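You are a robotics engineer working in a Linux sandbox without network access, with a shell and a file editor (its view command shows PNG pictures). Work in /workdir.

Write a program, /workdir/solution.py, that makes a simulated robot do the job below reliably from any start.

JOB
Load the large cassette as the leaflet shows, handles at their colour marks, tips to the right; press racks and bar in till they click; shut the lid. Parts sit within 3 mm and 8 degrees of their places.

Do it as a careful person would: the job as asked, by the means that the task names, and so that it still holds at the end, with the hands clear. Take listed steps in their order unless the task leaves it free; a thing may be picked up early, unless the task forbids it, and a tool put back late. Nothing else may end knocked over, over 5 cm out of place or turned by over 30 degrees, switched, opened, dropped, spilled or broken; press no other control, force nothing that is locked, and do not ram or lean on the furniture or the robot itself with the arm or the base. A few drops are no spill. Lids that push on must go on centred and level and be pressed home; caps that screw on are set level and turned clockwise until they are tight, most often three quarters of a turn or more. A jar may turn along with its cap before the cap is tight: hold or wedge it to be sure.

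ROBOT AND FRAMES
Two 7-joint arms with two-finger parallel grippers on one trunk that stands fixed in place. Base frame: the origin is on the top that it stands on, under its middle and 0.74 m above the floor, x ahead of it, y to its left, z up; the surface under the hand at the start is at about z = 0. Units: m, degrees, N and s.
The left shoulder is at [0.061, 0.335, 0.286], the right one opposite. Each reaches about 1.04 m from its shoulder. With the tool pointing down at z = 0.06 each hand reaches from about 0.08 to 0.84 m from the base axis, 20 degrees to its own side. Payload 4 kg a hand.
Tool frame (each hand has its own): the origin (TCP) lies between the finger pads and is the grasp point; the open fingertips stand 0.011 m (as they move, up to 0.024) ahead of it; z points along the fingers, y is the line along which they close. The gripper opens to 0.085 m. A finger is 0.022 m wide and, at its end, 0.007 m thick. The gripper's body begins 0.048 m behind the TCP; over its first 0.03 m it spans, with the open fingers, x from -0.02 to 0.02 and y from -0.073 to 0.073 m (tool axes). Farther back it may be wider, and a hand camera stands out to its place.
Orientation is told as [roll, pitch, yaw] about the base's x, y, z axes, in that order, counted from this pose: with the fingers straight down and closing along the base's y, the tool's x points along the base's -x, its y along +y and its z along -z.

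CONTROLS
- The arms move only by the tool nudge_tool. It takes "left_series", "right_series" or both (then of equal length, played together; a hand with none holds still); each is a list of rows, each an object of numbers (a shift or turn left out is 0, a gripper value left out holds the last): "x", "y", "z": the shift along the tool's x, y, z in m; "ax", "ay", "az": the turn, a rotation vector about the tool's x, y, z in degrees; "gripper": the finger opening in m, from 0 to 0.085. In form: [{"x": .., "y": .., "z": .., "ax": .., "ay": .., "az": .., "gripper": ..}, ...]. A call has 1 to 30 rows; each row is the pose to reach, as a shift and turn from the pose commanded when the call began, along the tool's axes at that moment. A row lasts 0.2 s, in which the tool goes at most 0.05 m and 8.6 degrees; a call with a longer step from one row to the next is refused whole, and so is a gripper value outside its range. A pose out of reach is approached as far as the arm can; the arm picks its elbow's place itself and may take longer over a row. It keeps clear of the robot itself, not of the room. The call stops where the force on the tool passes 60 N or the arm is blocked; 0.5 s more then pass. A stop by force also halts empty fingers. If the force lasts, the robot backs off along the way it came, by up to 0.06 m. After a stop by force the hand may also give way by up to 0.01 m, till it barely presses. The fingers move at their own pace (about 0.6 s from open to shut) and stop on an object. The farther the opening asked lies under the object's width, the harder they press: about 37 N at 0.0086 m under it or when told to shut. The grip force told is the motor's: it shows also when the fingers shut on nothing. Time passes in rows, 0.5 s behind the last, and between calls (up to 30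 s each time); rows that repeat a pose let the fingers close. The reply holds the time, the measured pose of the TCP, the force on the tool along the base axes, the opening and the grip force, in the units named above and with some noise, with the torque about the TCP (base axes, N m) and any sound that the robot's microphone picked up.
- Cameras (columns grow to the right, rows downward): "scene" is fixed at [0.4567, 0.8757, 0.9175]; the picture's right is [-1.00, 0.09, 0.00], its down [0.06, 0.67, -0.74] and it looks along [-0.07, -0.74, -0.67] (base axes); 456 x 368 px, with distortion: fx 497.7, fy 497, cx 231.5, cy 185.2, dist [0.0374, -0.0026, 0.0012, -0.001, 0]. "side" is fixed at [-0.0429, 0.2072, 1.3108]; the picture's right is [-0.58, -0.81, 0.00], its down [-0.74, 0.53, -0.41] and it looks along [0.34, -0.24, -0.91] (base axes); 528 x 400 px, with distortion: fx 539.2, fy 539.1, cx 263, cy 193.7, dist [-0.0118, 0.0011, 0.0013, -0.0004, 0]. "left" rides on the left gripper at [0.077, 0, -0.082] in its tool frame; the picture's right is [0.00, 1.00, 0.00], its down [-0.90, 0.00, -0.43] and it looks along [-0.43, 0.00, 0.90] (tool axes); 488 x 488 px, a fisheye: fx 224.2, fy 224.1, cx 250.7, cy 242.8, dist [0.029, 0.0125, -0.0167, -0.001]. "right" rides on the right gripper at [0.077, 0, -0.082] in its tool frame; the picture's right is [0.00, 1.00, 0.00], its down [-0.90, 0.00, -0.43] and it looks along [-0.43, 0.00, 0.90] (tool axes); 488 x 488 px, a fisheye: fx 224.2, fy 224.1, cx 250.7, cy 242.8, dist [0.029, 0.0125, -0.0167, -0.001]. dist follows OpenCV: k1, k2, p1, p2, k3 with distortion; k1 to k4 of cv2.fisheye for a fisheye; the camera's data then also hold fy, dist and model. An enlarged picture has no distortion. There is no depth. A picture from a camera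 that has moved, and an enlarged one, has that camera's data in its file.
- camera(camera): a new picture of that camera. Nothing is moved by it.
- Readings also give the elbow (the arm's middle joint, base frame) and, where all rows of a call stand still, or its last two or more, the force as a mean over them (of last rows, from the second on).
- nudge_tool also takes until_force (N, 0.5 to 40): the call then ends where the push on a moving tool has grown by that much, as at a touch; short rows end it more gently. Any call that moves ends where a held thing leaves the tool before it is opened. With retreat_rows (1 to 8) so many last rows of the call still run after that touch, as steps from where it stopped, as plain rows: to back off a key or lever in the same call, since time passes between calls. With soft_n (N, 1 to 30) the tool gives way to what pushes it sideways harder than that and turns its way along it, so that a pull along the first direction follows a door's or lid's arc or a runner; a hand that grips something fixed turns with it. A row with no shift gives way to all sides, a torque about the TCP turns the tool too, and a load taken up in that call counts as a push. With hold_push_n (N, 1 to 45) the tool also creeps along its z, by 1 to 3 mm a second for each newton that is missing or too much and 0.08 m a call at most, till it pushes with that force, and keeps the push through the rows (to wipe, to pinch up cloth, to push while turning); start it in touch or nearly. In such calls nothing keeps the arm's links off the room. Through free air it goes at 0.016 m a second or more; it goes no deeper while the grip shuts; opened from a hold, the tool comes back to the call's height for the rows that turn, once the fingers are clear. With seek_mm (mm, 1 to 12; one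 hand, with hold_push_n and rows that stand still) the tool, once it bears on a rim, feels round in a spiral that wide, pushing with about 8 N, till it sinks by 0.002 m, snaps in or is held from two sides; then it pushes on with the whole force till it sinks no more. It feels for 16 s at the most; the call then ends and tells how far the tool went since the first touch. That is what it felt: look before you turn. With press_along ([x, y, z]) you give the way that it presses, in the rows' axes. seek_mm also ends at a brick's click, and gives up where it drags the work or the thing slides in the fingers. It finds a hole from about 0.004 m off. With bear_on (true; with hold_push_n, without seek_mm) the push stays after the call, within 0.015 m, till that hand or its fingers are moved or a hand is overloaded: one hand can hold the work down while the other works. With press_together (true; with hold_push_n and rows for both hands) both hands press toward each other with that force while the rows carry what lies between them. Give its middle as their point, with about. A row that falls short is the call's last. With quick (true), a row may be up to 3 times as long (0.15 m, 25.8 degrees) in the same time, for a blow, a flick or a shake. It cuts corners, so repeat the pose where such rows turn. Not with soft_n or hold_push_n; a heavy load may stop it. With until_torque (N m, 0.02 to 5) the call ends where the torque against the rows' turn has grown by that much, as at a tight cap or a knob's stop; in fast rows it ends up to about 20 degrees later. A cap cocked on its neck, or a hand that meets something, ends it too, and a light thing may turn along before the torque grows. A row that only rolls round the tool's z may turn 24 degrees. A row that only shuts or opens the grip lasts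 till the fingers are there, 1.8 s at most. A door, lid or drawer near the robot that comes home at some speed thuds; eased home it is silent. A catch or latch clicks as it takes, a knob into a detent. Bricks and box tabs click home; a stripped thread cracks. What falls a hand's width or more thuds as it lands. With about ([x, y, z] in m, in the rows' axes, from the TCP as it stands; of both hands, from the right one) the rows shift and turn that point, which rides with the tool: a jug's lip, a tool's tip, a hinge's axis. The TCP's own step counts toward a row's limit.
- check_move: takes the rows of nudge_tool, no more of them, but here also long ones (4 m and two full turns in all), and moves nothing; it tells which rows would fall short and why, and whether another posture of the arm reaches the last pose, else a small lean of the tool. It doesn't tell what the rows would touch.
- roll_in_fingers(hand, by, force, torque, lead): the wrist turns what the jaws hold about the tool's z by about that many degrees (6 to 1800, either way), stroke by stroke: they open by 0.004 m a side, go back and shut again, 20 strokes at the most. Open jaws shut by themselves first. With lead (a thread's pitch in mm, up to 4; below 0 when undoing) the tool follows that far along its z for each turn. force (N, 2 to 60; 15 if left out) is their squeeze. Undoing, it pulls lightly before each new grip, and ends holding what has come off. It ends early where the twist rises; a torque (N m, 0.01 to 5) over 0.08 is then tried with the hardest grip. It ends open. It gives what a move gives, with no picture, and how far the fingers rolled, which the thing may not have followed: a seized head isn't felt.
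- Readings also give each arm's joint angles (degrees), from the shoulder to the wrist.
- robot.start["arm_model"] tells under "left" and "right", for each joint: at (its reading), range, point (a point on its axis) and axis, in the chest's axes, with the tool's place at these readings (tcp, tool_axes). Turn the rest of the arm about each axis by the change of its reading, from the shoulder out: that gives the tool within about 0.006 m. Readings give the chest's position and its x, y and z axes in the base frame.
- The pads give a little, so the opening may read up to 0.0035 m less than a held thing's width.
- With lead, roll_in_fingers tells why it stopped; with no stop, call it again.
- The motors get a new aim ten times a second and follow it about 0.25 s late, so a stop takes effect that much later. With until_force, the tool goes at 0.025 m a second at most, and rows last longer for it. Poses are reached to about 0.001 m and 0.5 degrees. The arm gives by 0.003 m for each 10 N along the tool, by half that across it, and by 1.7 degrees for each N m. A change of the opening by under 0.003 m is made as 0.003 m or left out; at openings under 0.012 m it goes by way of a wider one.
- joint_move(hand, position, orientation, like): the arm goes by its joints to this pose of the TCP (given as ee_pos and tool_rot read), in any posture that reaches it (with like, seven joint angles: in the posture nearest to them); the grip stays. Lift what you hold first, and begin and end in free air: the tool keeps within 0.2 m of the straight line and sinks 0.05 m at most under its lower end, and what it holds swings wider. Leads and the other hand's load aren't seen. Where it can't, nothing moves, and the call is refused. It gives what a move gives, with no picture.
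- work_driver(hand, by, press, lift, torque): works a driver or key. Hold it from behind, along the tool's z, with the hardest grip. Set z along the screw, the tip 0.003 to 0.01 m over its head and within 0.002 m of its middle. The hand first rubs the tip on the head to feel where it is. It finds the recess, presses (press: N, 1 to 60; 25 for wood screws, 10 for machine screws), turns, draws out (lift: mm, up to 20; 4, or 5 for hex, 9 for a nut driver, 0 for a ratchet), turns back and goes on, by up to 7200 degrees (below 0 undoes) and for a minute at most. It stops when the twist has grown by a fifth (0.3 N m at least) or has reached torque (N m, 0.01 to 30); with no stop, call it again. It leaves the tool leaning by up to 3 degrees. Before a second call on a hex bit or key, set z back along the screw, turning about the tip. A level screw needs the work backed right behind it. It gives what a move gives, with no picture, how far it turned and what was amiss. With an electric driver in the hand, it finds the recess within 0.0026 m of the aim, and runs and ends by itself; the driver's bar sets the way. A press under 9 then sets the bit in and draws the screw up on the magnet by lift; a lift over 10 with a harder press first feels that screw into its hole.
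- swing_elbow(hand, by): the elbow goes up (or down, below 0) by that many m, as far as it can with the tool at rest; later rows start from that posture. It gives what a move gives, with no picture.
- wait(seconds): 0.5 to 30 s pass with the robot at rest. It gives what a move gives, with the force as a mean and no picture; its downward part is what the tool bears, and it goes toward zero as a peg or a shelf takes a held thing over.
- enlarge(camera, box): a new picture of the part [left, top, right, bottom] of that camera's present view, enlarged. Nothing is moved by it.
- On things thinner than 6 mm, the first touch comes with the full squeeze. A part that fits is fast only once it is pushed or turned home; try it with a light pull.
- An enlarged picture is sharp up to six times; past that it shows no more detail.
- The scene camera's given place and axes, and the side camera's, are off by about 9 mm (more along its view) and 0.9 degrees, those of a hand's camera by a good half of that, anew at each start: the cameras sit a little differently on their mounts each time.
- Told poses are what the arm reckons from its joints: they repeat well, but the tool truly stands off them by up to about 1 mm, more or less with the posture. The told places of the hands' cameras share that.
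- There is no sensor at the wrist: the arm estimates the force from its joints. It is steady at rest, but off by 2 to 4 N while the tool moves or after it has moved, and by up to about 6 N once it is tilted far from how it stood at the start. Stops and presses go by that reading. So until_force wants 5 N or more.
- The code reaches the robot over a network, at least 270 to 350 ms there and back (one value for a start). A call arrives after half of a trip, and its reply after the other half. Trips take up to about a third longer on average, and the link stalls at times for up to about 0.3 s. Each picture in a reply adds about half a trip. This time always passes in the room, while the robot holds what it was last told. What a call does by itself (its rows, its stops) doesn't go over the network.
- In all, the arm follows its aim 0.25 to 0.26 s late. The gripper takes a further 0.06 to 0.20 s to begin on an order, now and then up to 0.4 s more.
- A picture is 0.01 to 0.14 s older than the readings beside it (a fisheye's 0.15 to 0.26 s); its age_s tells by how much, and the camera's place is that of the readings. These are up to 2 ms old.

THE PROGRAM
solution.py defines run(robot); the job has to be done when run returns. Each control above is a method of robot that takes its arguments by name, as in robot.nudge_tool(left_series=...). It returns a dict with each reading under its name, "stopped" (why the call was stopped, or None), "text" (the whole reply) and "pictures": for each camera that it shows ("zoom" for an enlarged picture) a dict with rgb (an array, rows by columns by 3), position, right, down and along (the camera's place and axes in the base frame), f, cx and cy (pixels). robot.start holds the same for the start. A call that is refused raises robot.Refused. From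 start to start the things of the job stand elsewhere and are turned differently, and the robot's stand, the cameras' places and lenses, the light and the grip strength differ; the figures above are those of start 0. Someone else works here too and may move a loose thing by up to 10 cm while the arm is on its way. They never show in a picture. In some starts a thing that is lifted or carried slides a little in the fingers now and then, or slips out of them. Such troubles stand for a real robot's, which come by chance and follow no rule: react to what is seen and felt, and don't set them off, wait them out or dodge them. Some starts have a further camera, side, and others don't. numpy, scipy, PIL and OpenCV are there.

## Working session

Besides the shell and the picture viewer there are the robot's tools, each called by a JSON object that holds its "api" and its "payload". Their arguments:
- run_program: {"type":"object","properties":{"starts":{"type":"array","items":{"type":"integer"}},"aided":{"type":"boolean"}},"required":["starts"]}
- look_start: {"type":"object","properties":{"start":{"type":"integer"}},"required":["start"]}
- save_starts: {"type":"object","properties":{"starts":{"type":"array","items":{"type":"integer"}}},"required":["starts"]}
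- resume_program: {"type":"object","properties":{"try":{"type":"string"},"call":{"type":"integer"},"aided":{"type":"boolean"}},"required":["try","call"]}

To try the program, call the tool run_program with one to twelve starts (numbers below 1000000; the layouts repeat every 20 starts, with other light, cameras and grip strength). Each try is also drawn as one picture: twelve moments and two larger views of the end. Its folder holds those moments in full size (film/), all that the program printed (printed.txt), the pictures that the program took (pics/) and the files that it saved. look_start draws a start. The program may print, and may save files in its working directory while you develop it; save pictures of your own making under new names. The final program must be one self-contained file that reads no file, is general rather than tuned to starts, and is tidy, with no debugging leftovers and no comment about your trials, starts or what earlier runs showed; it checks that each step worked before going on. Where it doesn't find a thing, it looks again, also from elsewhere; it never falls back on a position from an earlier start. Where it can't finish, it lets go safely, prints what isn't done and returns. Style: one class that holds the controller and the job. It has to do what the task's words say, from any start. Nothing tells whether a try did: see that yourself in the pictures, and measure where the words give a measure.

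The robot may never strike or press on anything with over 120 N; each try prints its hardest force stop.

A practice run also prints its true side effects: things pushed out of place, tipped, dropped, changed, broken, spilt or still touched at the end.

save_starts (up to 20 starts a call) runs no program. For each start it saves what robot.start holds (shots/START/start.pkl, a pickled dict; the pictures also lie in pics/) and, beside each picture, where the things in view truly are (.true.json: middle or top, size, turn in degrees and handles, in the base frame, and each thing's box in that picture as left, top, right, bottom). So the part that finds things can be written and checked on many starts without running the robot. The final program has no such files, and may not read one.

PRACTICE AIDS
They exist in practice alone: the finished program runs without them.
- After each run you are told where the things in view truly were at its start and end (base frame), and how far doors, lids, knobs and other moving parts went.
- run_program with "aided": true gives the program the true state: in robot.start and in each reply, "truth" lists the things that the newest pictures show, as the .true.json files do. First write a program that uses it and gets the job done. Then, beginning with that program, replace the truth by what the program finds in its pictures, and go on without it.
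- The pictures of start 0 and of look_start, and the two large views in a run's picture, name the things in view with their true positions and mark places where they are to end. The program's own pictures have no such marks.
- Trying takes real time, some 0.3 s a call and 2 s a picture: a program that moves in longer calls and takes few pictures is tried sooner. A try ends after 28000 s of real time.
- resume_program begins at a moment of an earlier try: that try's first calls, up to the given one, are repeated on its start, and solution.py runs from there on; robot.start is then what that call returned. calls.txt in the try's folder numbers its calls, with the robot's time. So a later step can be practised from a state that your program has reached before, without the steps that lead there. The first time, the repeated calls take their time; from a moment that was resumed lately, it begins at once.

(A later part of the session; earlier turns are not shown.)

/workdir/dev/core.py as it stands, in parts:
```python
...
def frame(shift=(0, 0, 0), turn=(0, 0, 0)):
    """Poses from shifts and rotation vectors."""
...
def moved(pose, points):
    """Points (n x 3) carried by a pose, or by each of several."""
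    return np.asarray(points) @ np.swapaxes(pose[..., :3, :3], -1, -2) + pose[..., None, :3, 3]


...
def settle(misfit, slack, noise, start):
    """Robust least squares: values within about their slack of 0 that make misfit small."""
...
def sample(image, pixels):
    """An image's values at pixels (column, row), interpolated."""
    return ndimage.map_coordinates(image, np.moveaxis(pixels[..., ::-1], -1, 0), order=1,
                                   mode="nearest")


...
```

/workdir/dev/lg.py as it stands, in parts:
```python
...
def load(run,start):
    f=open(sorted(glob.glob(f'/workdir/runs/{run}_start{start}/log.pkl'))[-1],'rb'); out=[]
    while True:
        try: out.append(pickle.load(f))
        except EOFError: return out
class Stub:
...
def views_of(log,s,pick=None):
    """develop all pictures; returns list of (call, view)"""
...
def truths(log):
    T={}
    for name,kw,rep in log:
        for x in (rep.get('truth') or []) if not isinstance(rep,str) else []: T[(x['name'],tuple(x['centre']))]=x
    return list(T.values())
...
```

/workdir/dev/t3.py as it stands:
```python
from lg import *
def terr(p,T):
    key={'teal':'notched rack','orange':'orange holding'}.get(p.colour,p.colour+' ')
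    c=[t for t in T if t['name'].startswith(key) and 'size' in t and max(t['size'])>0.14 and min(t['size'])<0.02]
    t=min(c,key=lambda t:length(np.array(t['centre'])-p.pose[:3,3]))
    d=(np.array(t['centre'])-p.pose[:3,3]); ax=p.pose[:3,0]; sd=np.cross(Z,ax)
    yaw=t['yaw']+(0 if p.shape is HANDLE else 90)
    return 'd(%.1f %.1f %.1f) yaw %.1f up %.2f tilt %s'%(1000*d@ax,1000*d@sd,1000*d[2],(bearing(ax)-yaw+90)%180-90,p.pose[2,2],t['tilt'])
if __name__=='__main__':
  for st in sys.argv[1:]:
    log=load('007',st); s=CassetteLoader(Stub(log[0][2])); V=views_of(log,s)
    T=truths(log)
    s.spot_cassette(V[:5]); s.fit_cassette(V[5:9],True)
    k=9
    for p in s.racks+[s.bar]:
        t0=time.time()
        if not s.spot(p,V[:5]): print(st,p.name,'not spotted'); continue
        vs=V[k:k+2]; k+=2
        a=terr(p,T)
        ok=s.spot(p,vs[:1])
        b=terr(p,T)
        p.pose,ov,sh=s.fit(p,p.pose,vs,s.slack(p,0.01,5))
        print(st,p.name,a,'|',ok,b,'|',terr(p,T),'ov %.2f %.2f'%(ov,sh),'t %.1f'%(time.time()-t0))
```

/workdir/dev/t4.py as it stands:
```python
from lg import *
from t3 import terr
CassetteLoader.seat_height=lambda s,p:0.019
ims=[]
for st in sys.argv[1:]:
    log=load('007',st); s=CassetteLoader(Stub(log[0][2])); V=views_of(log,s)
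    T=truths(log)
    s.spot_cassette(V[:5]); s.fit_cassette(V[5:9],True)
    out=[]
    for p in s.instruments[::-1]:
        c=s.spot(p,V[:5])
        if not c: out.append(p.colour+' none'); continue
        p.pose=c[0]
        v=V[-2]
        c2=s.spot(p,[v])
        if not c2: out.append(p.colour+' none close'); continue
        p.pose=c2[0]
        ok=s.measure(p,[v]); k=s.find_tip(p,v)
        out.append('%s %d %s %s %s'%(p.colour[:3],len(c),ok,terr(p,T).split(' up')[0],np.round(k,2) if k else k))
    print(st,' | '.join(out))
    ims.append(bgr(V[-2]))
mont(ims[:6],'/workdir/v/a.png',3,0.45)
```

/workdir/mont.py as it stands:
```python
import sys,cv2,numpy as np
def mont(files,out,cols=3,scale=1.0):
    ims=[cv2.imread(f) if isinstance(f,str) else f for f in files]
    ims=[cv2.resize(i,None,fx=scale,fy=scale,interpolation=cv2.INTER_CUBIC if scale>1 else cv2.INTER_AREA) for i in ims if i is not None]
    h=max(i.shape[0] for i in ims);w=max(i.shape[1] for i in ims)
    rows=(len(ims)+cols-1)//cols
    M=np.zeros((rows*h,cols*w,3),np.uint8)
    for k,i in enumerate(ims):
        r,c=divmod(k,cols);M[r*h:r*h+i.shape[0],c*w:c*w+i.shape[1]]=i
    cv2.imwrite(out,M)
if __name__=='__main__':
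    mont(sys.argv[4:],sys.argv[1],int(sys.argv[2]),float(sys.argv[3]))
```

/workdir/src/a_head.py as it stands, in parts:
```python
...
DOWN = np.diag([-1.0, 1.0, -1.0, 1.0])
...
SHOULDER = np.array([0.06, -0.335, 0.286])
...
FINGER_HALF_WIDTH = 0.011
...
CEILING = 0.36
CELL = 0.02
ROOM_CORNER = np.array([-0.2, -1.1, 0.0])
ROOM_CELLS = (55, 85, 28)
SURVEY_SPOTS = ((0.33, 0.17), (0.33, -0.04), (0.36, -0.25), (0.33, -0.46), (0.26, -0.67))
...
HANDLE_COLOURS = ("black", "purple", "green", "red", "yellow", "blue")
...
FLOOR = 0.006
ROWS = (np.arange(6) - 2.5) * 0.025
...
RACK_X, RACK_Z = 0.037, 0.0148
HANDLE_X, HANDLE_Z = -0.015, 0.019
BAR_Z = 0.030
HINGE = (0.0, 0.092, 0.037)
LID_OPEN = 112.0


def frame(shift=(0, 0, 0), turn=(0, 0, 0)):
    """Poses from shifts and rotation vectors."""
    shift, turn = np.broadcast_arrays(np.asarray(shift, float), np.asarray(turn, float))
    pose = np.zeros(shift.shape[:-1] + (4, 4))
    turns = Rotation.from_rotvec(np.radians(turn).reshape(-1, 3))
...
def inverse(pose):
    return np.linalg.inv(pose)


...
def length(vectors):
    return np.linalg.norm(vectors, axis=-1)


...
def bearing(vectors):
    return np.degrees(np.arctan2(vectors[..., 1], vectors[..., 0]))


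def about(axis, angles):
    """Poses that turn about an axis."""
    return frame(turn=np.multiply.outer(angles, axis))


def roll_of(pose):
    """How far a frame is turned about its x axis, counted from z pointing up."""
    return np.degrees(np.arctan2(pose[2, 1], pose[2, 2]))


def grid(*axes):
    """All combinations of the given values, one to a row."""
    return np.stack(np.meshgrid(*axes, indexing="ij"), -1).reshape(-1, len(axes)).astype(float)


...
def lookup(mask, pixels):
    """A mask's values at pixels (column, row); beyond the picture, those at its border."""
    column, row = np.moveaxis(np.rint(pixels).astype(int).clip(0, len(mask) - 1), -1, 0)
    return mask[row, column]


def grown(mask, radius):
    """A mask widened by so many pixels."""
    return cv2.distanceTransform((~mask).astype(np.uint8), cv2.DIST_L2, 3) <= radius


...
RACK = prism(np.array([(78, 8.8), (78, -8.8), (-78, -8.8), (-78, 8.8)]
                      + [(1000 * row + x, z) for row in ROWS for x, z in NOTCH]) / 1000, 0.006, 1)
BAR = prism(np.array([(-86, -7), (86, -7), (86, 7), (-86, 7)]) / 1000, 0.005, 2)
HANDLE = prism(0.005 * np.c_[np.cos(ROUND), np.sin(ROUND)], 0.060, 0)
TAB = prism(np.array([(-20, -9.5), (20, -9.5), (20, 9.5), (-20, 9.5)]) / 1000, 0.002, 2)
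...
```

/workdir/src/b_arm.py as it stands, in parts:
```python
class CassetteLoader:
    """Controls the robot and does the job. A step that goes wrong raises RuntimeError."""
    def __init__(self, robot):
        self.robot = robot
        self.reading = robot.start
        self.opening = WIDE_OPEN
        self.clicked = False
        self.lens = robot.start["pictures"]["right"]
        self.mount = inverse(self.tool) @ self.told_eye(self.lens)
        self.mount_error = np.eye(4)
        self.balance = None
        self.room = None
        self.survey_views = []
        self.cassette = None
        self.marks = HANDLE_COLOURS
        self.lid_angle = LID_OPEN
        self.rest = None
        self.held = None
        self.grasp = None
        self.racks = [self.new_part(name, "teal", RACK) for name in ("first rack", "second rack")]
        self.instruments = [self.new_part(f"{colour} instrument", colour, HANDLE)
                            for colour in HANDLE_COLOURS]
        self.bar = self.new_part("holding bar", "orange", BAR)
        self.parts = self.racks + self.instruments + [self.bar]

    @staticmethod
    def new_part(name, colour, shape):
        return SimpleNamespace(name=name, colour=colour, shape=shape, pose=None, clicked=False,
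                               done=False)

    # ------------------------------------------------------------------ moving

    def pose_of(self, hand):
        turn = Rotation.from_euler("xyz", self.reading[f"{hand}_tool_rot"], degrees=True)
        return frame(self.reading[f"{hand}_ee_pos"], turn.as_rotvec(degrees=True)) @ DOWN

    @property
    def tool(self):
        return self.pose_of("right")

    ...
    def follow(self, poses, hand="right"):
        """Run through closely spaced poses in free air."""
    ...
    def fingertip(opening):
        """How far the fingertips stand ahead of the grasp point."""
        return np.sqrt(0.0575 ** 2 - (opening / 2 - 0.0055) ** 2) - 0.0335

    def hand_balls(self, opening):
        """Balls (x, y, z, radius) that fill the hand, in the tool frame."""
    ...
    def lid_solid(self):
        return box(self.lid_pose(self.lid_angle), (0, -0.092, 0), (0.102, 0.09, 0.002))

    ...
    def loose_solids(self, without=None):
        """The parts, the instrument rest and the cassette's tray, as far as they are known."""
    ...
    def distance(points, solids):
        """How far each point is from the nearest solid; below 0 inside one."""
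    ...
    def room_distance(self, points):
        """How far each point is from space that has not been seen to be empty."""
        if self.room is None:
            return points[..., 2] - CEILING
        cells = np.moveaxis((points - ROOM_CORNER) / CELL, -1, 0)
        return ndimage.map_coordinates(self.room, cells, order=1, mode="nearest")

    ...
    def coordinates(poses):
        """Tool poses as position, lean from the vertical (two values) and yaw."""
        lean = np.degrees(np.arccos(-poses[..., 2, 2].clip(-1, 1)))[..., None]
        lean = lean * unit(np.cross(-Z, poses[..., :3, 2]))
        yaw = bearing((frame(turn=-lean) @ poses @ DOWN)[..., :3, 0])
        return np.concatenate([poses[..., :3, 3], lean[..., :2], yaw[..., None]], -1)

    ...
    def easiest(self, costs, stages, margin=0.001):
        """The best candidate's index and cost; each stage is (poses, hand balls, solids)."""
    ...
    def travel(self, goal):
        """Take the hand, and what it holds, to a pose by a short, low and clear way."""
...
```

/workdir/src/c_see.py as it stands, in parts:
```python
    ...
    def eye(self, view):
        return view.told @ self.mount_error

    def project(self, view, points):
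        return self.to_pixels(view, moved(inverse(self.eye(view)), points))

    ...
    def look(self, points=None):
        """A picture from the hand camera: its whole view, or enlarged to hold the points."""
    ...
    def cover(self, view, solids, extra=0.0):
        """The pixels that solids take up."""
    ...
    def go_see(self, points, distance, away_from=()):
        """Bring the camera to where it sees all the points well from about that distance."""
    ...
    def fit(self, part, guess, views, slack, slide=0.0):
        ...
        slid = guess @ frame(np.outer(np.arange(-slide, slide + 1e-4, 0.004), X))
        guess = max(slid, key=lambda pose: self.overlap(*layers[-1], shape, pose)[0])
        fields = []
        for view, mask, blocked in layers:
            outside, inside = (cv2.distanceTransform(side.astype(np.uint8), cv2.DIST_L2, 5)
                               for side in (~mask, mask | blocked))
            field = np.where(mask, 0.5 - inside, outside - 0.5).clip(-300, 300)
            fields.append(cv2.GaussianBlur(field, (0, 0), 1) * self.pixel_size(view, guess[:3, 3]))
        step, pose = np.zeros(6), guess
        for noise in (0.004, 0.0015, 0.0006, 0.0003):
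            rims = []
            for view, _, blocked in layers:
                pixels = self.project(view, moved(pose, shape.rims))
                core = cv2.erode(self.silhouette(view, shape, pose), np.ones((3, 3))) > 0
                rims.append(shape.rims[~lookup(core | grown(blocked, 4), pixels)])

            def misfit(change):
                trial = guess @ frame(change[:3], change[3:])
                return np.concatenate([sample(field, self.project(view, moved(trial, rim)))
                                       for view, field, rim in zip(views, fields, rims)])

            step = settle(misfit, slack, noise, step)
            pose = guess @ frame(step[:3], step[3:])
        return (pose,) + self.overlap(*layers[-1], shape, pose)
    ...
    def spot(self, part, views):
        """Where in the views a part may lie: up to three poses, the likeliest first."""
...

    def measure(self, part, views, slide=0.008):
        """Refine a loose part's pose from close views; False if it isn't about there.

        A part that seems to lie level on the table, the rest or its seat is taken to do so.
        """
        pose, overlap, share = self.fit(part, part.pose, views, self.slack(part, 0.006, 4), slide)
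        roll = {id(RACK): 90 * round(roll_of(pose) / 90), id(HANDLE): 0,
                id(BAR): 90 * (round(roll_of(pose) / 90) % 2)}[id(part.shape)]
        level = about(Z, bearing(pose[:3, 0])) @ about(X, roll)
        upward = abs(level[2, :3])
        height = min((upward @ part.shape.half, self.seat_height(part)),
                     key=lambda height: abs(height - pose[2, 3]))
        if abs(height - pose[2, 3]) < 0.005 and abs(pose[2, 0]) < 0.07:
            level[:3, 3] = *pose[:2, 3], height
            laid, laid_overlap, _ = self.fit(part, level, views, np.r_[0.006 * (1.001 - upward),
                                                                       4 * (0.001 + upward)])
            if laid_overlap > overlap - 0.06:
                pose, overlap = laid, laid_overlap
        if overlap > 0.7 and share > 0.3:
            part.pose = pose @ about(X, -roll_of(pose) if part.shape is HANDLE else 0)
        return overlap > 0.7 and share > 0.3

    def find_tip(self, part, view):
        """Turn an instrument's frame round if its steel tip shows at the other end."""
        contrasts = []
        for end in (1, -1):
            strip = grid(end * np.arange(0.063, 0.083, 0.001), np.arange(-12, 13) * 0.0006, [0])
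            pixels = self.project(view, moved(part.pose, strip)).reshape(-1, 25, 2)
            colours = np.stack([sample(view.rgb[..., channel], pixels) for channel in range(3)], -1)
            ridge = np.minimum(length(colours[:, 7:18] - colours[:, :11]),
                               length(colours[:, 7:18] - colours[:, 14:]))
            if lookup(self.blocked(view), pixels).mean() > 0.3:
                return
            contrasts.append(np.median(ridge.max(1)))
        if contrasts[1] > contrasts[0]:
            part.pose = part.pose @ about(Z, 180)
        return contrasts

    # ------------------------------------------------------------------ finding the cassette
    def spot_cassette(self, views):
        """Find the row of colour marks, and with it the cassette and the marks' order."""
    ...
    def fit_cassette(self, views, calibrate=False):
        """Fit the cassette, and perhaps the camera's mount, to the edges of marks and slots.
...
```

View /workdir/v/a.png

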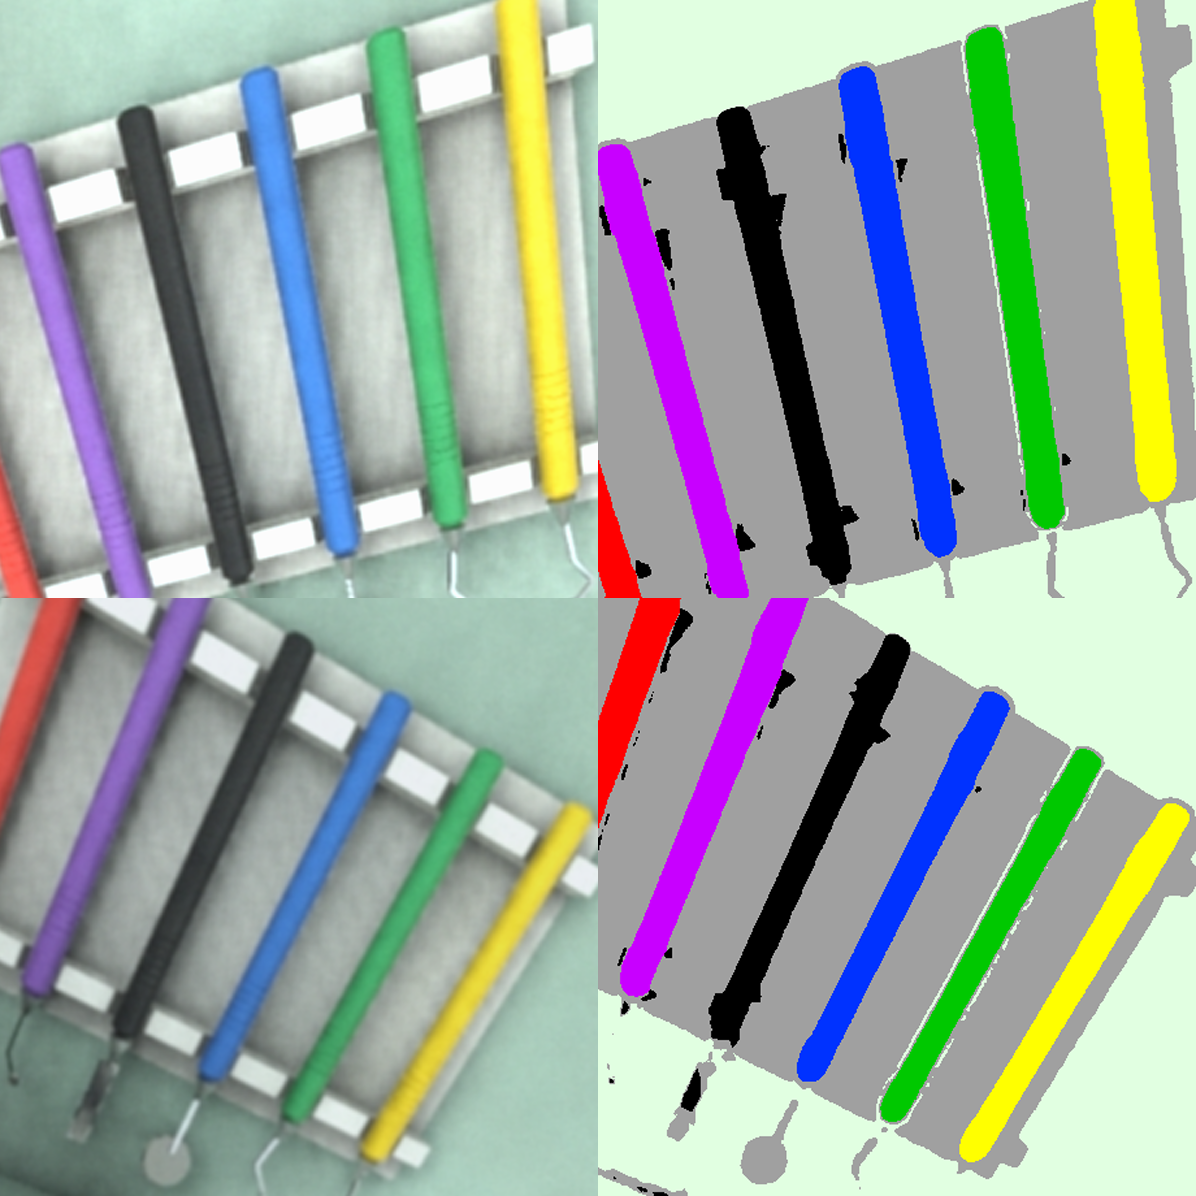

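```bash
cd /workdir; python - <<'EOF'
s=open('src/c_see.py').read()
s=s.replace("step, pose = np.zeros(6), guess","step, pose = np.zeros(7), guess")
s=s.replace('''                trial = guess @ frame(change[:3], change[3:])
                return np.concatenate([sample(field, self.project(view, moved(trial, rim)))
                                       for view, field, rim in zip(views, fields, rims)])

            step = settle(misfit, slack, noise, step)
            pose = guess @ frame(step[:3], step[3:])''','''                trial, fringe = guess @ frame(change[:3], change[3:6]), change[6]
                return np.concatenate([sample(field, self.project(view, moved(trial, rim))) + fringe
                                       for view, field, rim in zip(views, fields, rims)])

            step = settle(misfit, np.r_[slack, 0.0004], noise, step)
            pose = guess @ frame(step[:3], step[3:6])''')
open('src/c_see.py','w').write(s)
EOF
cat src/[a-y]_*.py > dev/core.py; cd dev; sed -i 's/ok=s.measure(p,\[v\]); k=s.find_tip(p,v)/fz=s.fit(p,p.pose,[v],s.slack(p,0.006,4))[0]; ok=s.measure(p,[v]); k=s.find_tip(p,v); k=[fz[2,3]*1000,fz[2,0]*57]/; s/np.round(k,2)/np.round(k,0)/' t4.py; python t4.py 0 3 4 6 8 9 14 15 17 19; python t3.py 0 8 15 2>&1 | tail -3
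```

```text
0 blu 1 True d(20.3 -0.8 0.0) yaw -0.9 [15. -0.] | yel 1 True d(14.8 -0.6 0.0) yaw -0.9 [16. -0.] | red 2 True d(17.0 -1.6 0.0) yaw -0.9 [16. -2.] | gre 2 True d(15.3 -1.3 0.0) yaw -0.8 [17. -0.] | pur 1 True d(16.1 -1.7 0.0) yaw -0.9 [14. -0.] | bla 3 True d(19.0 -1.2 0.0) yaw -0.9 [15. -1.]
3 blu 1 True d(21.2 -0.7 0.0) yaw -0.7 [16. -2.] | yel 1 True d(17.1 -2.6 5.8) yaw -1.5 [13. -2.] | red 3 True d(17.7 -0.1 0.0) yaw -0.7 [16. -2.] | gre 1 True d(16.9 -0.9 0.0) yaw -0.7 [16. -1.] | pur 1 True d(17.1 -0.1 0.0) yaw -0.7 [15. -2.] | bla 3 True d(20.0 -1.1 0.0) yaw -0.6 [14. -3.]
4 blu 1 True d(20.9 -1.5 0.0) yaw 0.0 [17. -1.] | yel 1 True d(15.5 -1.6 0.0) yaw -0.0 [14. -1.] | red 2 True d(16.2 -1.5 0.0) yaw 0.1 [17. -1.] | gre 1 True d(15.4 -1.6 0.0) yaw 0.0 [14. -1.] | pur 1 True d(15.3 -1.6 0.0) yaw 0.1 [14. -1.] | bla 3 True d(18.6 -1.7 0.0) yaw 0.1 [18. -3.]
6 blu 1 True d(21.4 -0.3 0.0) yaw -0.6 [15. -1.] | yel 1 True d(15.9 -1.1 5.5) yaw -0.5 [13.  0.] | red 2 True d(17.5 0.6 0.0) yaw -0.6 [16. -0.] | gre 1 True d(16.9 0.6 0.0) yaw -0.7 [14. -1.] | pur 1 True d(16.8 0.5 0.0) yaw -0.6 [14.  0.] | bla 3 True d(20.6 0.4 7.0) yaw -0.7 [12. -1.]
8 blu 1 True d(21.0 0.9 0.0) yaw 0.7 [16. -1.] | yel 1 True d(17.1 0.5 0.0) yaw 0.7 [14. -2.] | red 1 True d(15.9 0.9 0.0) yaw 0.7 [17. -0.] | gre 1 True d(16.7 0.4 0.0) yaw 0.7 [14. -2.] | pur 1 True d(16.0 0.0 0.0) yaw 0.7 [15.  0.] | bla 3 True d(20.3 0.5 5.1) yaw 0.7 [14. -2.]
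9 blu 1 True d(20.3 0.2 0.0) yaw -0.4 [17. -1.] | yel 1 True d(15.9 0.7 0.0) yaw -0.4 [15. -1.] | red 3 True d(16.2 0.2 0.0) yaw -0.3 [15. -1.] | gre 1 True d(16.5 0.3 0.0) yaw -0.4 [16. -1.] | pur 1 True d(16.0 0.4 0.0) yaw -0.3 [15. -1.] | bla 3 True d(20.2 0.7 0.0) yaw -0.2 [15. -1.]
14 blu 1 True d(20.3 0.0 0.0) yaw -0.2 [16. -2.] | yel 1 True d(16.4 -0.0 0.0) yaw -0.2 [15. -1.] | red 2 True d(16.4 -0.0 0.0) yaw -0.4 [15. -2.] | gre 1 True d(16.5 0.7 0.0) yaw -0.2 [15. -3.] | pur 1 True d(15.6 0.5 0.0) yaw -0.3 [14. -1.] | bla 3 True d(19.9 -0.3 0.0) yaw -0.3 [15. -2.]
15 blu 1 True d(20.9 0.0 0.0) yaw -0.3 [15. -1.] | yel 1 True d(15.6 0.2 0.0) yaw -0.3 [15. -1.] | red 2 True d(16.0 0.4 0.0) yaw -0.3 [17. -1.] | gre 1 True d(16.2 -1.2 6.1) yaw -0.6 [13. -1.] | pur 1 True d(15.7 -0.4 0.0) yaw -0.3 [15. -1.] | bla 3 True d(19.1 -0.1 0.0) yaw -0.3 [14. -1.]
17 blu 1 True d(22.1 -0.6 0.0) yaw -0.9 [17. -1.] | yel 1 True d(16.2 -0.6 0.0) yaw -0.9 [14. -0.] | red 2 True d(18.2 -0.2 0.0) yaw -0.8 [16. -2.] | gre 1 True d(16.7 -0.8 0.0) yaw -0.9 [16. -1.] | pur 1 True d(17.8 -0.9 0.0) yaw -0.8 [16. -2.] | bla 3 True d(21.1 -0.7 0.0) yaw -0.7 [16. -2.]
19 blu 1 True d(21.6 -0.7 0.0) yaw -0.3 [15. -1.] | yel 1 True d(16.6 -3.4 5.9) yaw -0.8 [13. -2.] | red 2 True d(16.7 -0.8 0.0) yaw -0.2 [15. -1.] | gre 1 True d(17.4 -2.5 5.1) yaw -0.7 [14. -1.] | pur 1 True d(16.0 -0.3 5.1) yaw -0.3 [14.  1.] | bla 3 True d(20.8 -1.5 5.2) yaw -0.3 [14. -2.]
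    t=min(c,key=lambda t:length(np.array(t['centre'])-p.pose[:3,3]))
                                                      ~~~~~~^^^^^^
TypeError: 'NoneType' object is not subscriptable
```

```bash
cd /workdir; sed -i 's/HANDLE = prism(0.005 \* np.c_\[np.cos(ROUND), np.sin(ROUND)\], 0.060, 0)/HANDLE = prism(0.005 * np.c_[np.cos(ROUND), np.sin(ROUND)], 0.059, 0)/' src/a_head.py
python - <<'EOF'
s=open('/workdir/src/c_see.py').read()
s=s.replace("""            part.pose = part.pose @ about(Z, 180)
        return contrasts
""","""            part.pose = part.pose @ about(Z, 180)
""")
s=s.replace("if contrasts[1] > contrasts[0]:","if contrasts[1] > 1.5 * contrasts[0]:")
s=s.replace("""        roll = {id(RACK): 90 * round(roll_of(pose) / 90), id(HANDLE): 0,
                id(BAR): 90 * (round(roll_of(pose) / 90) % 2)}[id(part.shape)]
        level = about(Z, bearing(pose[:3, 0])) @ about(X, roll)
""","""        level = about(Z, bearing(pose[:3, 0])) @ about(X, self.attitude(part, pose))
""")
s=s.replace("""    def measure(self""","""    @staticmethod
    def attitude(part, pose):
        \"\"\"The quarter turn about its length in which a part lies; 0 is upright.\"\"\"
        roll = 90 * round(roll_of(pose) / 90)
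        return roll if part.shape is RACK else roll % 180 if part.shape is BAR else 0

    def measure(self""")
s=s.replace("self.seat_height(part))","part.seat_height)")
s=s.replace("if abs(height - pose[2, 3]) < 0.005 and abs(pose[2, 0]) < 0.07:","if abs(height - pose[2, 3]) < 0.0055 and abs(pose[2, 0]) < 0.08:")
open('/workdir/src/c_see.py','w').write(s)
s=open('/workdir/src/b_arm.py').read()
i=s.index('        self.racks = ['); j=s.index('    # ------------------------------------------------------------------ moving')
s=s[:i]+'''        self.racks = [self.new_part(f"{which} rack", "teal", RACK, RACK_Z)
                      for which in ("first", "second")]
        self.instruments = [self.new_part(f"{colour} instrument", colour, HANDLE, HANDLE_Z)
                            for colour in HANDLE_COLOURS]
        self.bar = self.new_part("holding bar", "orange", BAR, BAR_Z)
        self.parts = self.racks + self.instruments + [self.bar]

    @staticmethod
    def new_part(name, colour, shape, seat_height):
        """A part's record; its seat is the pose in the cassette's frame where it has been put."""
        return SimpleNamespace(name=name, colour=colour, shape=shape, seat_height=seat_height,
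                               pose=None, seat=None, clicked=False, done=False)

'''+s[j:]
open('/workdir/src/b_arm.py','w').write(s)
EOF
cat > src/d_find.py <<'EOF'

    # ------------------------------------------------------------------ looking round

    def survey(self):
        """Look over all the table from above; note the cassette, the parts and the free room."""
        self.survey_views = []
        for x, y in SURVEY_SPOTS:
            self.go_see(grid((x - 0.27, x, x + 0.27), (y - 0.12, y + 0.12), [0]), 0.48)
            self.survey_views.append(self.look())
        if not self.spot_cassette(self.survey_views):
            raise RuntimeError("the cassette is not to be seen")
        for part in reversed(self.parts):
            if part.pose is None:
                part.pose = next(iter(self.spot(part, self.survey_views)), None)
        self.place_rest()
        self.map_room()

    def place_rest(self):
        """Take the instrument rest to lie under the six handles, if they lie side by side."""
        poses = np.array([part.pose for part in self.instruments
                          if part.pose is not None and part.seat is None])
        if len(poses) == 6:
            along = np.linalg.svd(poses[:, :2, 0])[2][0]
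            middle = poses[:, :3, 3].mean(0)
            if length(poses[:, :3, 3] - middle).max() < 0.11:
                self.rest = frame(middle * (1, 1, 0), bearing(along) * Z)

    def map_room(self):
        """Space is empty where a ray has passed on its way to the table or to a known thing."""
        cells = ROOM_CORNER + CELL * np.indices(ROOM_CELLS).reshape(3, -1).T
        empty = cells[:, 2] > CEILING
        for view in self.survey_views:
            known = self.cover(view, self.loose_solids() + [self.lid_solid()], 0.02)
            bare = cv2.blur(((view.table | known) & ~view.blind).astype(np.float32), (9, 9)) > 0.5
            empty |= lookup(~grown(~bare | view.blind, 6), self.project(view, cells))
        empty = np.maximum.accumulate(empty.reshape(ROOM_CELLS), axis=2)
        self.room = CELL * (ndimage.distance_transform_edt(empty)
                            - (ndimage.distance_transform_edt(~empty) - 1).clip(0))

    def tray_points(self):
        return moved(self.cassette, grid((-0.1, 0, 0.1), (-0.088, 0, 0.088), [FLOOR]))

    def calibrate(self):
        """Learn how the camera sits on the hand from views of the cassette from all sides."""
        facing = bearing(self.cassette[:3, 3] - SHOULDER) + 180
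        twists = np.array([-100, 0, 100]) * np.copysign(1, -self.twist(self.tool))
        views = []
        for twist, aside in zip(twists, (-0.04, 0.04, 0)):
            above = moved(self.cassette, [(aside, -0.01, 0.28)])[0]
            self.travel(frame(above, (facing + twist) * Z) @ DOWN @ frame(-0.03 * X))
            views.append(self.look(self.tray_points()))
        self.go_see(self.tray_points(), 0.22)
        views.append(self.look(self.tray_points()))
        self.fit_cassette(views, calibrate=True)
        if self.fit_cassette(views, calibrate=True) < 0.7:
            self.mount_error = np.eye(4)
            raise RuntimeError("the views of the cassette do not agree")

    def track_cassette(self, view):
        """Follow the cassette, and what lies in it, in a view; False if it isn't about there."""
        before = self.cassette
        if self.fit_cassette([view]) < 0.55:
            self.cassette = before
            return False
        self.carry_contents(before)
        return True

    def carry_contents(self, before):
        for part in self.parts:
            if part.seat is not None and part.pose is not None:
                part.pose = self.cassette @ inverse(before) @ part.pose

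    def find_cassette(self):
        """Get a close view of the cassette, searching for it if it has been moved."""
        for attempt in range(4):
            self.go_see(self.tray_points(), 0.22 + 0.03 * attempt)
            view = self.look(self.tray_points())
            if self.track_cassette(view):
                return view
            before = self.cassette
            self.go_see(self.tray_points(), 0.4, [view])
            if not self.spot_cassette([self.look()]):
                self.survey()
            self.carry_contents(before)
        raise RuntimeError("the cassette is not to be made out")

    @staticmethod
    def points_round(part, margin):
        reach = part.shape.half[0] + margin + (0.02 if part.shape is HANDLE else 0)
        level = frame(part.pose[:3, 3], bearing(part.pose[:3, 0]) * Z)
        return moved(level, grid(np.linspace(-reach, reach, 5), (-margin, margin), [0]))

    def inspect(self, part):
        """Look closely at where a part is thought to be; False if it is not about there."""
        self.go_see(self.points_round(part, 0.012), 0.22)
        views = [self.look(self.points_round(part, 0.07))]
        if not self.measure(part, views):
            part.pose = next(iter(self.spot(part, views)), part.pose)
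            if not self.measure(part, views):
                return False
        lowest = part.pose[2, 3] - abs(part.pose[2, :3]) @ part.shape.half
        if abs(lowest) > 0.001 and abs(part.pose[2, 3] - part.seat_height) > 0.001:
            self.go_see(self.points_round(part, 0.012), 0.22, views)
            views.append(self.look(self.points_round(part, 0.03)))
            self.measure(part, views)
        if part.shape is HANDLE and part.seat is None:
            self.find_tip(part, views[0])
            for other in self.instruments:
                if other is not part and other.pose is not None and other.seat is None:
                    self.measure(other, views[:1])
            self.place_rest()
        return True

    def find(self, part):
        """Measure a part's pose: where it was, else round about there, else anywhere."""
        searches = [self.survey_views, None]
        if part.pose is not None:
            if self.inspect(part):
                return
            self.go_see(self.points_round(part, 0.1), 0.36)
            searches[0] = [self.look()]
        for views in searches:
            if views is None:
                self.survey()
            for part.pose in self.spot(part, views or self.survey_views):
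                if self.inspect(part):
                    return
        part.pose = None
        raise RuntimeError("it is not to be seen")
EOF
cat > src/e_plan.py <<'EOF'

    # ------------------------------------------------------------------ choosing how to handle a part

    def seats(self, part):
        """The poses, in the cassette's frame, in which a part is in its place."""
        if part.shape is HANDLE:
            return frame([(HANDLE_X, ROWS[self.marks.index(part.colour)], HANDLE_Z)])
        sides = [0]
        if part.shape is RACK:
            sides = [side for side in (-RACK_X, RACK_X) if not any(
                rack.done and rack is not part and rack.seat[0, 3] * side > 0
                for rack in self.racks)]
        return np.array([frame((side, 0, part.seat_height), yaw * Z)
                         for side in sides for yaw in (-90, 90)])

    def side_grasps(self, part):
        """Tool poses in a part's frame that take it across from above, their costs and its width."""
        roll = self.attitude(part, part.pose)
        width, height = 2 * abs(about(X, roll)[1:3, 1:3]) @ part.shape.half[1:]
        if part.shape is HANDLE:
            middle, places, leans = 0.01, (-0.04, -0.02, -0.005, 0.005, 0.015), (0, 8, 16, 26, 36)
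        else:
            middle, places, leans = 0, (0, -0.025, 0.025, -0.05, 0.05), (0,)
        place, lean, pitch, flip = grid(np.unique(np.r_[0, places]), np.unique(np.outer((-1, 1), leans)),
                                        np.arange(-40, 41, 10), (0, 180)).T
        depth = 0.0075 if roll else min(height - 0.0005 * (part.shape is BAR), 0.0105)
        tips = (max(height / 2 - depth, 0.0015 - part.pose[2, 3])
                + FINGER_HALF_WIDTH * np.sin(np.radians(abs(pitch))))
        grasps = (about(X, lean - roll) @ frame(np.outer(middle + place, X) + np.outer(tips, Z))
                  @ about(Y, pitch) @ about(Z, flip) @ DOWN @ frame(-self.fingertip(width) * Z))
        costs = (pitch / 22) ** 2 + (lean / 25) ** 2 + abs(place) / 0.025
        return grasps, costs + 100 * (tips > height / 2 - 0.004), width

    def tooth_grasps(self, roll):
        """Tool poses in the frame of a rack that lies on its side, that take it by a tooth."""
        place, lean = grid((0, -0.025, 0.025), (10, 5, 0)).T
        corner = frame(np.outer(place, X) + 0.0037 * Z)
        return (corner @ about(X, -roll) @ about(Z, roll) @ DOWN @ about(Y, -lean)
                @ frame((FINGER_HALF_WIDTH, 0, -self.fingertip(TOOTH))),
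                abs(place) / 0.01 + (10 - lean) / 10)

    def pick_stages(self, part, poses, opening):
        balls, solids = self.hand_balls(opening), self.solids(without=part)
        return [(poses, balls, solids), (poses @ frame(-APPROACH * Z), balls, solids)]

    def put_stages(self, part, poses, opening):
        balls, solids = self.hand_balls(opening), self.solids(without=part)
        return [(poses, balls, solids), (frame(APPROACH * Z) @ poses, balls, solids)]

    def plan(self, part):
        """The easiest way on with a part: to its seat, or else to a free spot on the table.

        A plan has the grasp, the finger openings, and either the seat or the roll at which to
        set the part down and the grasp that is to follow.
        """
        roll = self.attitude(part, part.pose)
        grasps, costs, width = self.side_grasps(part)
        grip = dict(width=width, opening=width + 0.011, squeeze=0.0, seat=None)
        picks = self.pick_stages(part, part.pose @ grasps, grip["opening"])
        index, cost = self.easiest(costs + DETOUR, picks)
        plans = [SimpleNamespace(**grip, cost=cost, grasp=grasps[index], roll=roll, then=None)]
        if roll == 0:
            seats = self.seats(part)
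            if part.shape is HANDLE:
                seats = seats @ about(X, np.array([0, -8, 8, -16, 16, -26, 26]))
            which, how = grid(range(len(seats)), range(len(grasps))).astype(int).T
            puts = self.put_stages(part, self.cassette @ seats[which] @ grasps[how], width + 0.005)
            costs = costs[how] + 12 * (1 - seats[which, 2, 2]) ** 0.5
            index, cost = self.easiest(costs, [(poses[how], *rest) for poses, *rest in picks] + puts)
            plans.append(SimpleNamespace(**grip | dict(seat=seats[which[index]]), cost=cost,
                                         grasp=grasps[how[index]]))
            index, cost = self.easiest(costs, puts)
            plans[0].then, plans[0].cost = grasps[how[index]], plans[0].cost + cost
        elif part.shape is RACK and abs(roll) == 90:
            grasps, costs = self.tooth_grasps(roll)
            index, cost = self.easiest(costs, self.pick_stages(part, part.pose @ grasps, 0.018))
            plans[0].then = about(X, roll) @ grasps[0]
            plans.append(SimpleNamespace(width=TOOTH, opening=0.018, squeeze=0.008, seat=None,
                                         cost=cost, grasp=grasps[index], roll=roll / 5, then=None))
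        else:
            plans[0].roll = roll - np.copysign(50, roll)
        return min(plans, key=lambda plan: plan.cost)

    def free_spot(self, part, plan):
        """A pose on the table where the held part can be set down and taken up again."""
        spots = grid(np.arange(0.16, 0.7, 0.035), np.arange(-0.7, 0.35, 0.035), [0],
                     np.arange(0, 360, 15))
        levels = frame(spots[:, :3], spots[:, 3:] * Z)
        ends = 0.103 if part.shape is HANDLE else part.shape.half[0]
        spine = moved(levels, np.outer(np.linspace(-ends, ends, 7), X) + 0.008 * Z)
        space = np.minimum(self.room_distance(spine),
                           self.distance(spine, self.solids(without=part)[1:])).min(1)
        levels, space = levels[space > 0.025], space[space > 0.025]
        if not len(levels):
            raise RuntimeError("no free spot on the table")
        rolled = about(X, plan.roll)
        poses = levels @ frame(abs(rolled[2, :3]) @ part.shape.half * Z) @ rolled
        then = DOWN @ frame(-0.02 * Z) if plan.then is None else plan.then
        stages = (self.pick_stages(part, poses @ self.grasp, plan.opening)
                  + self.pick_stages(part, frame(0.01 * Z) @ levels @ then, 0.025))
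        costs = 2 * length(poses[:, :3, 3] - self.tool[:3, 3]) + 60 * (0.06 - space).clip(0)
        return poses[self.easiest(costs, stages)[0]]
EOF
python - <<'EOF'
s=open('/workdir/src/a_head.py').read()
s=s.replace('''LID_OPEN = 112.0
''','''LID_OPEN = 112.0
TOOTH = 0.0144

# Handling: how far off the hand waits before it goes in, and the cost of setting a part aside.
APPROACH = 0.06
DETOUR = 7.0
''')
open('/workdir/src/a_head.py','w').write(s)
EOF
cat src/[a-y]_*.py > dev/core.py; cd dev; cat > t6.py <<'EOF'
from lg import *
def desc(s,pose):
    c=s.coordinates(pose[None])[0]; return '[%.2f %.2f lean %.0f tw %.0f]'%(c[0],c[1],length(c[3:5]),s.twist(pose))
def true_pose(p,T,cur):
    key={'teal':'notched rack','orange':'orange holding'}.get(p.colour,p.colour+' ')
    c=[t for t in T if t['name'].startswith(key) and 'size' in t and max(t['size'])>0.14 and min(t['size'])<0.02]
    t=min(c,key=lambda t:length(np.array(t['centre'])-cur[:3,3]))
    if p.shape is HANDLE: return frame(t['centre'],t['yaw']*Z)@frame(-0.018*X)
    pose=cur.copy(); pose[:3,3]=t['centre']; return pose
maps=[]
for st in sys.argv[1:]:
    log=load('007',st); s=CassetteLoader(Stub(log[0][2])); V=views_of(log,s); T=truths(log)
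    s.survey_views=V[:5]
    s.spot_cassette(V[:5]); s.fit_cassette(V[5:9],True)
    for p in s.parts[::-1]: p.pose=(s.spot(p,V[:5])or[None])[0]
    s.place_rest(); t0=time.time(); s.map_room()
    print('start',st,'rest',s.rest is not None,'map %.1fs'%(time.time()-t0))
    h=(s.room<=0).sum(2); im=cv2.applyColorMap((h*13).clip(0,255).astype(np.uint8),cv2.COLORMAP_JET)
    maps.append(cv2.resize(im[::-1,::-1],None,fx=5,fy=5,interpolation=0))
    for p in s.racks+[s.bar]:
        for v in V[9:15]:
            c=[q for q in s.spot(p,[v]) if length(q[:2,3]-p.pose[:2,3])<0.03]
            if c: p.pose=c[0]; s.measure(p,[v]); break
    for p in s.instruments: p.pose=true_pose(p,T,p.pose)
    s.place_rest()
    order=s.racks+[s.instruments[HANDLE_COLOURS.index(c)] for c in s.marks[::-1]]+[s.bar]
    out=[]
    for p in order:
        for k in range(4):
            t0=time.time(); pl=s.plan(p)
            txt='%s %.1f %s'%(p.name[:3],pl.cost,desc(s,p.pose@pl.grasp))
            if pl.seat is not None:
                p.seat=pl.seat; p.pose=s.cassette@pl.seat; p.done=True
                out.append(txt+desc(s,p.pose@pl.grasp)+'%.1fs'%(time.time()-t0)); break
            s.grasp=pl.grasp; sp=s.free_spot(p,pl)
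            out.append(txt+' ASIDE r%d '%pl.roll+desc(s,sp@pl.grasp)+'%.1fs'%(time.time()-t0))
            r=90*round(pl.roll/90); lv=frame(sp[:3,3]*(1,1,0),bearing(sp[:3,0])*Z)@about(X,r); lv[2,3]=abs(lv[2,:3])@p.shape.half; p.pose=lv
    print('\n'.join('   '+o for o in out if float(o.split()[1])>3 or 'ASIDE' in o))
mont(maps,'/workdir/v/a.png',3,1)
EOF
python t6.py 0 1 3 4 6 8
```

```text
start 0 rest True map 0.1s
   fir 0.0 [0.41 -0.36 lean 10 tw 85] ASIDE r18 [0.57 -0.15 lean 62 tw 68]0.1s
   blu 6.1 [0.36 0.06 lean 8 tw 59][0.32 -0.12 lean 34 tw 176]1.0s
   bla 42.1 [0.34 0.05 lean 8 tw 62] ASIDE r0 [0.52 -0.11 lean 8 tw 80]2.1s
   bla 32.9 [0.51 -0.12 lean 20 tw -88][0.33 -0.23 lean 25 tw -26]1.3s
start 1 rest True map 0.1s
   fir 7.2 [0.18 -0.11 lean 10 tw 2] ASIDE r130 [0.22 -0.10 lean 51 tw -111]0.4s
   fir 3.1 [0.18 -0.11 lean 0 tw 133] ASIDE r18 [0.67 -0.32 lean 72 tw 26]0.1s
   sec 111.0 [0.15 -0.28 lean 40 tw 19] ASIDE r90 [0.16 -0.09 lean 40 tw 13]0.1s
   sec 0.0 [0.18 -0.10 lean 10 tw -53] ASIDE r18 [0.64 -0.29 lean 62 tw 45]0.1s
   blu 4.1 [0.26 0.12 lean 13 tw -2][0.47 -0.15 lean 35 tw 42]0.8s
   bla 37.2 [0.22 0.10 lean 31 tw 5][0.36 -0.18 lean 31 tw 87]1.9s
   hol 100.2 [0.37 -0.36 lean 10 tw -61][0.42 -0.16 lean 10 tw -31]0.1s
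start 3 rest True map 0.1s
   fir 1.0 [0.16 -0.66 lean 0 tw -7] ASIDE r-18 [0.46 0.07 lean 72 tw -56]0.1s
   blu 4.1 [0.36 -0.21 lean 13 tw 52][0.34 -0.37 lean 35 tw -147]0.6s
   bla 42.2 [0.33 -0.20 lean 10 tw 54] ASIDE r0 [0.24 -0.07 lean 10 tw 131]2.4s
   bla 32.9 [0.25 -0.07 lean 20 tw -31][0.34 -0.47 lean 25 tw 1]1.6s
start 4 rest True map 0.2s
   sec 0.0 [0.08 -0.71 lean 10 tw 53] ASIDE r18 [0.50 -0.63 lean 62 tw 61]0.1s
   blu 4.5 [0.35 -0.32 lean 31 tw 53][0.23 -0.51 lean 38 tw -97]0.5s
   red 3.5 [0.26 -0.32 lean 21 tw 65][0.25 -0.56 lean 21 tw -104]0.3s
   bla 37.3 [0.32 -0.32 lean 31 tw -118][0.24 -0.63 lean 31 tw 91]1.8s
start 6 rest True map 0.1s
   sec 0.0 [0.29 -0.55 lean 10 tw -22] ASIDE r-18 [0.43 0.10 lean 62 tw -36]0.1s
   blu 4.3 [0.26 0.02 lean 13 tw 26][0.36 -0.25 lean 35 tw -36]0.8s
   bla 37.6 [0.23 0.04 lean 34 tw 4][0.36 -0.14 lean 31 tw -9]2.0s
   hol 101.5 [0.19 -0.44 lean 20 tw 19][0.35 -0.19 lean 20 tw 57]0.1s
start 8 rest True map 0.1s
   sec 0.0 [0.38 -0.10 lean 10 tw -64] ASIDE r18 [0.44 -0.08 lean 62 tw 77]0.1s
   blu 10.0 [0.25 0.10 lean 10 tw 25] ASIDE r0 [0.41 0.03 lean 10 tw 40]2.2s
   blu 5.2 [0.41 0.00 lean 20 tw -124][0.20 -0.07 lean 32 tw -20]0.9s
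   red 7.7 [0.16 0.10 lean 10 tw 15] ASIDE r0 [0.41 0.04 lean 10 tw -133]1.9s
   gre 3.3 [0.29 0.10 lean 19 tw -138][0.19 -0.13 lean 10 tw -42]0.4s
   pur 8.0 [0.19 0.10 lean 10 tw 18] ASIDE r0 [0.41 0.03 lean 10 tw 40]1.9s
   bla 42.2 [0.22 0.10 lean 10 tw 22] ASIDE r0 [0.41 0.04 lean 10 tw -133]2.4s
   bla 32.9 [0.41 0.05 lean 20 tw 35][0.19 -0.18 lean 25 tw -43]1.2s
```

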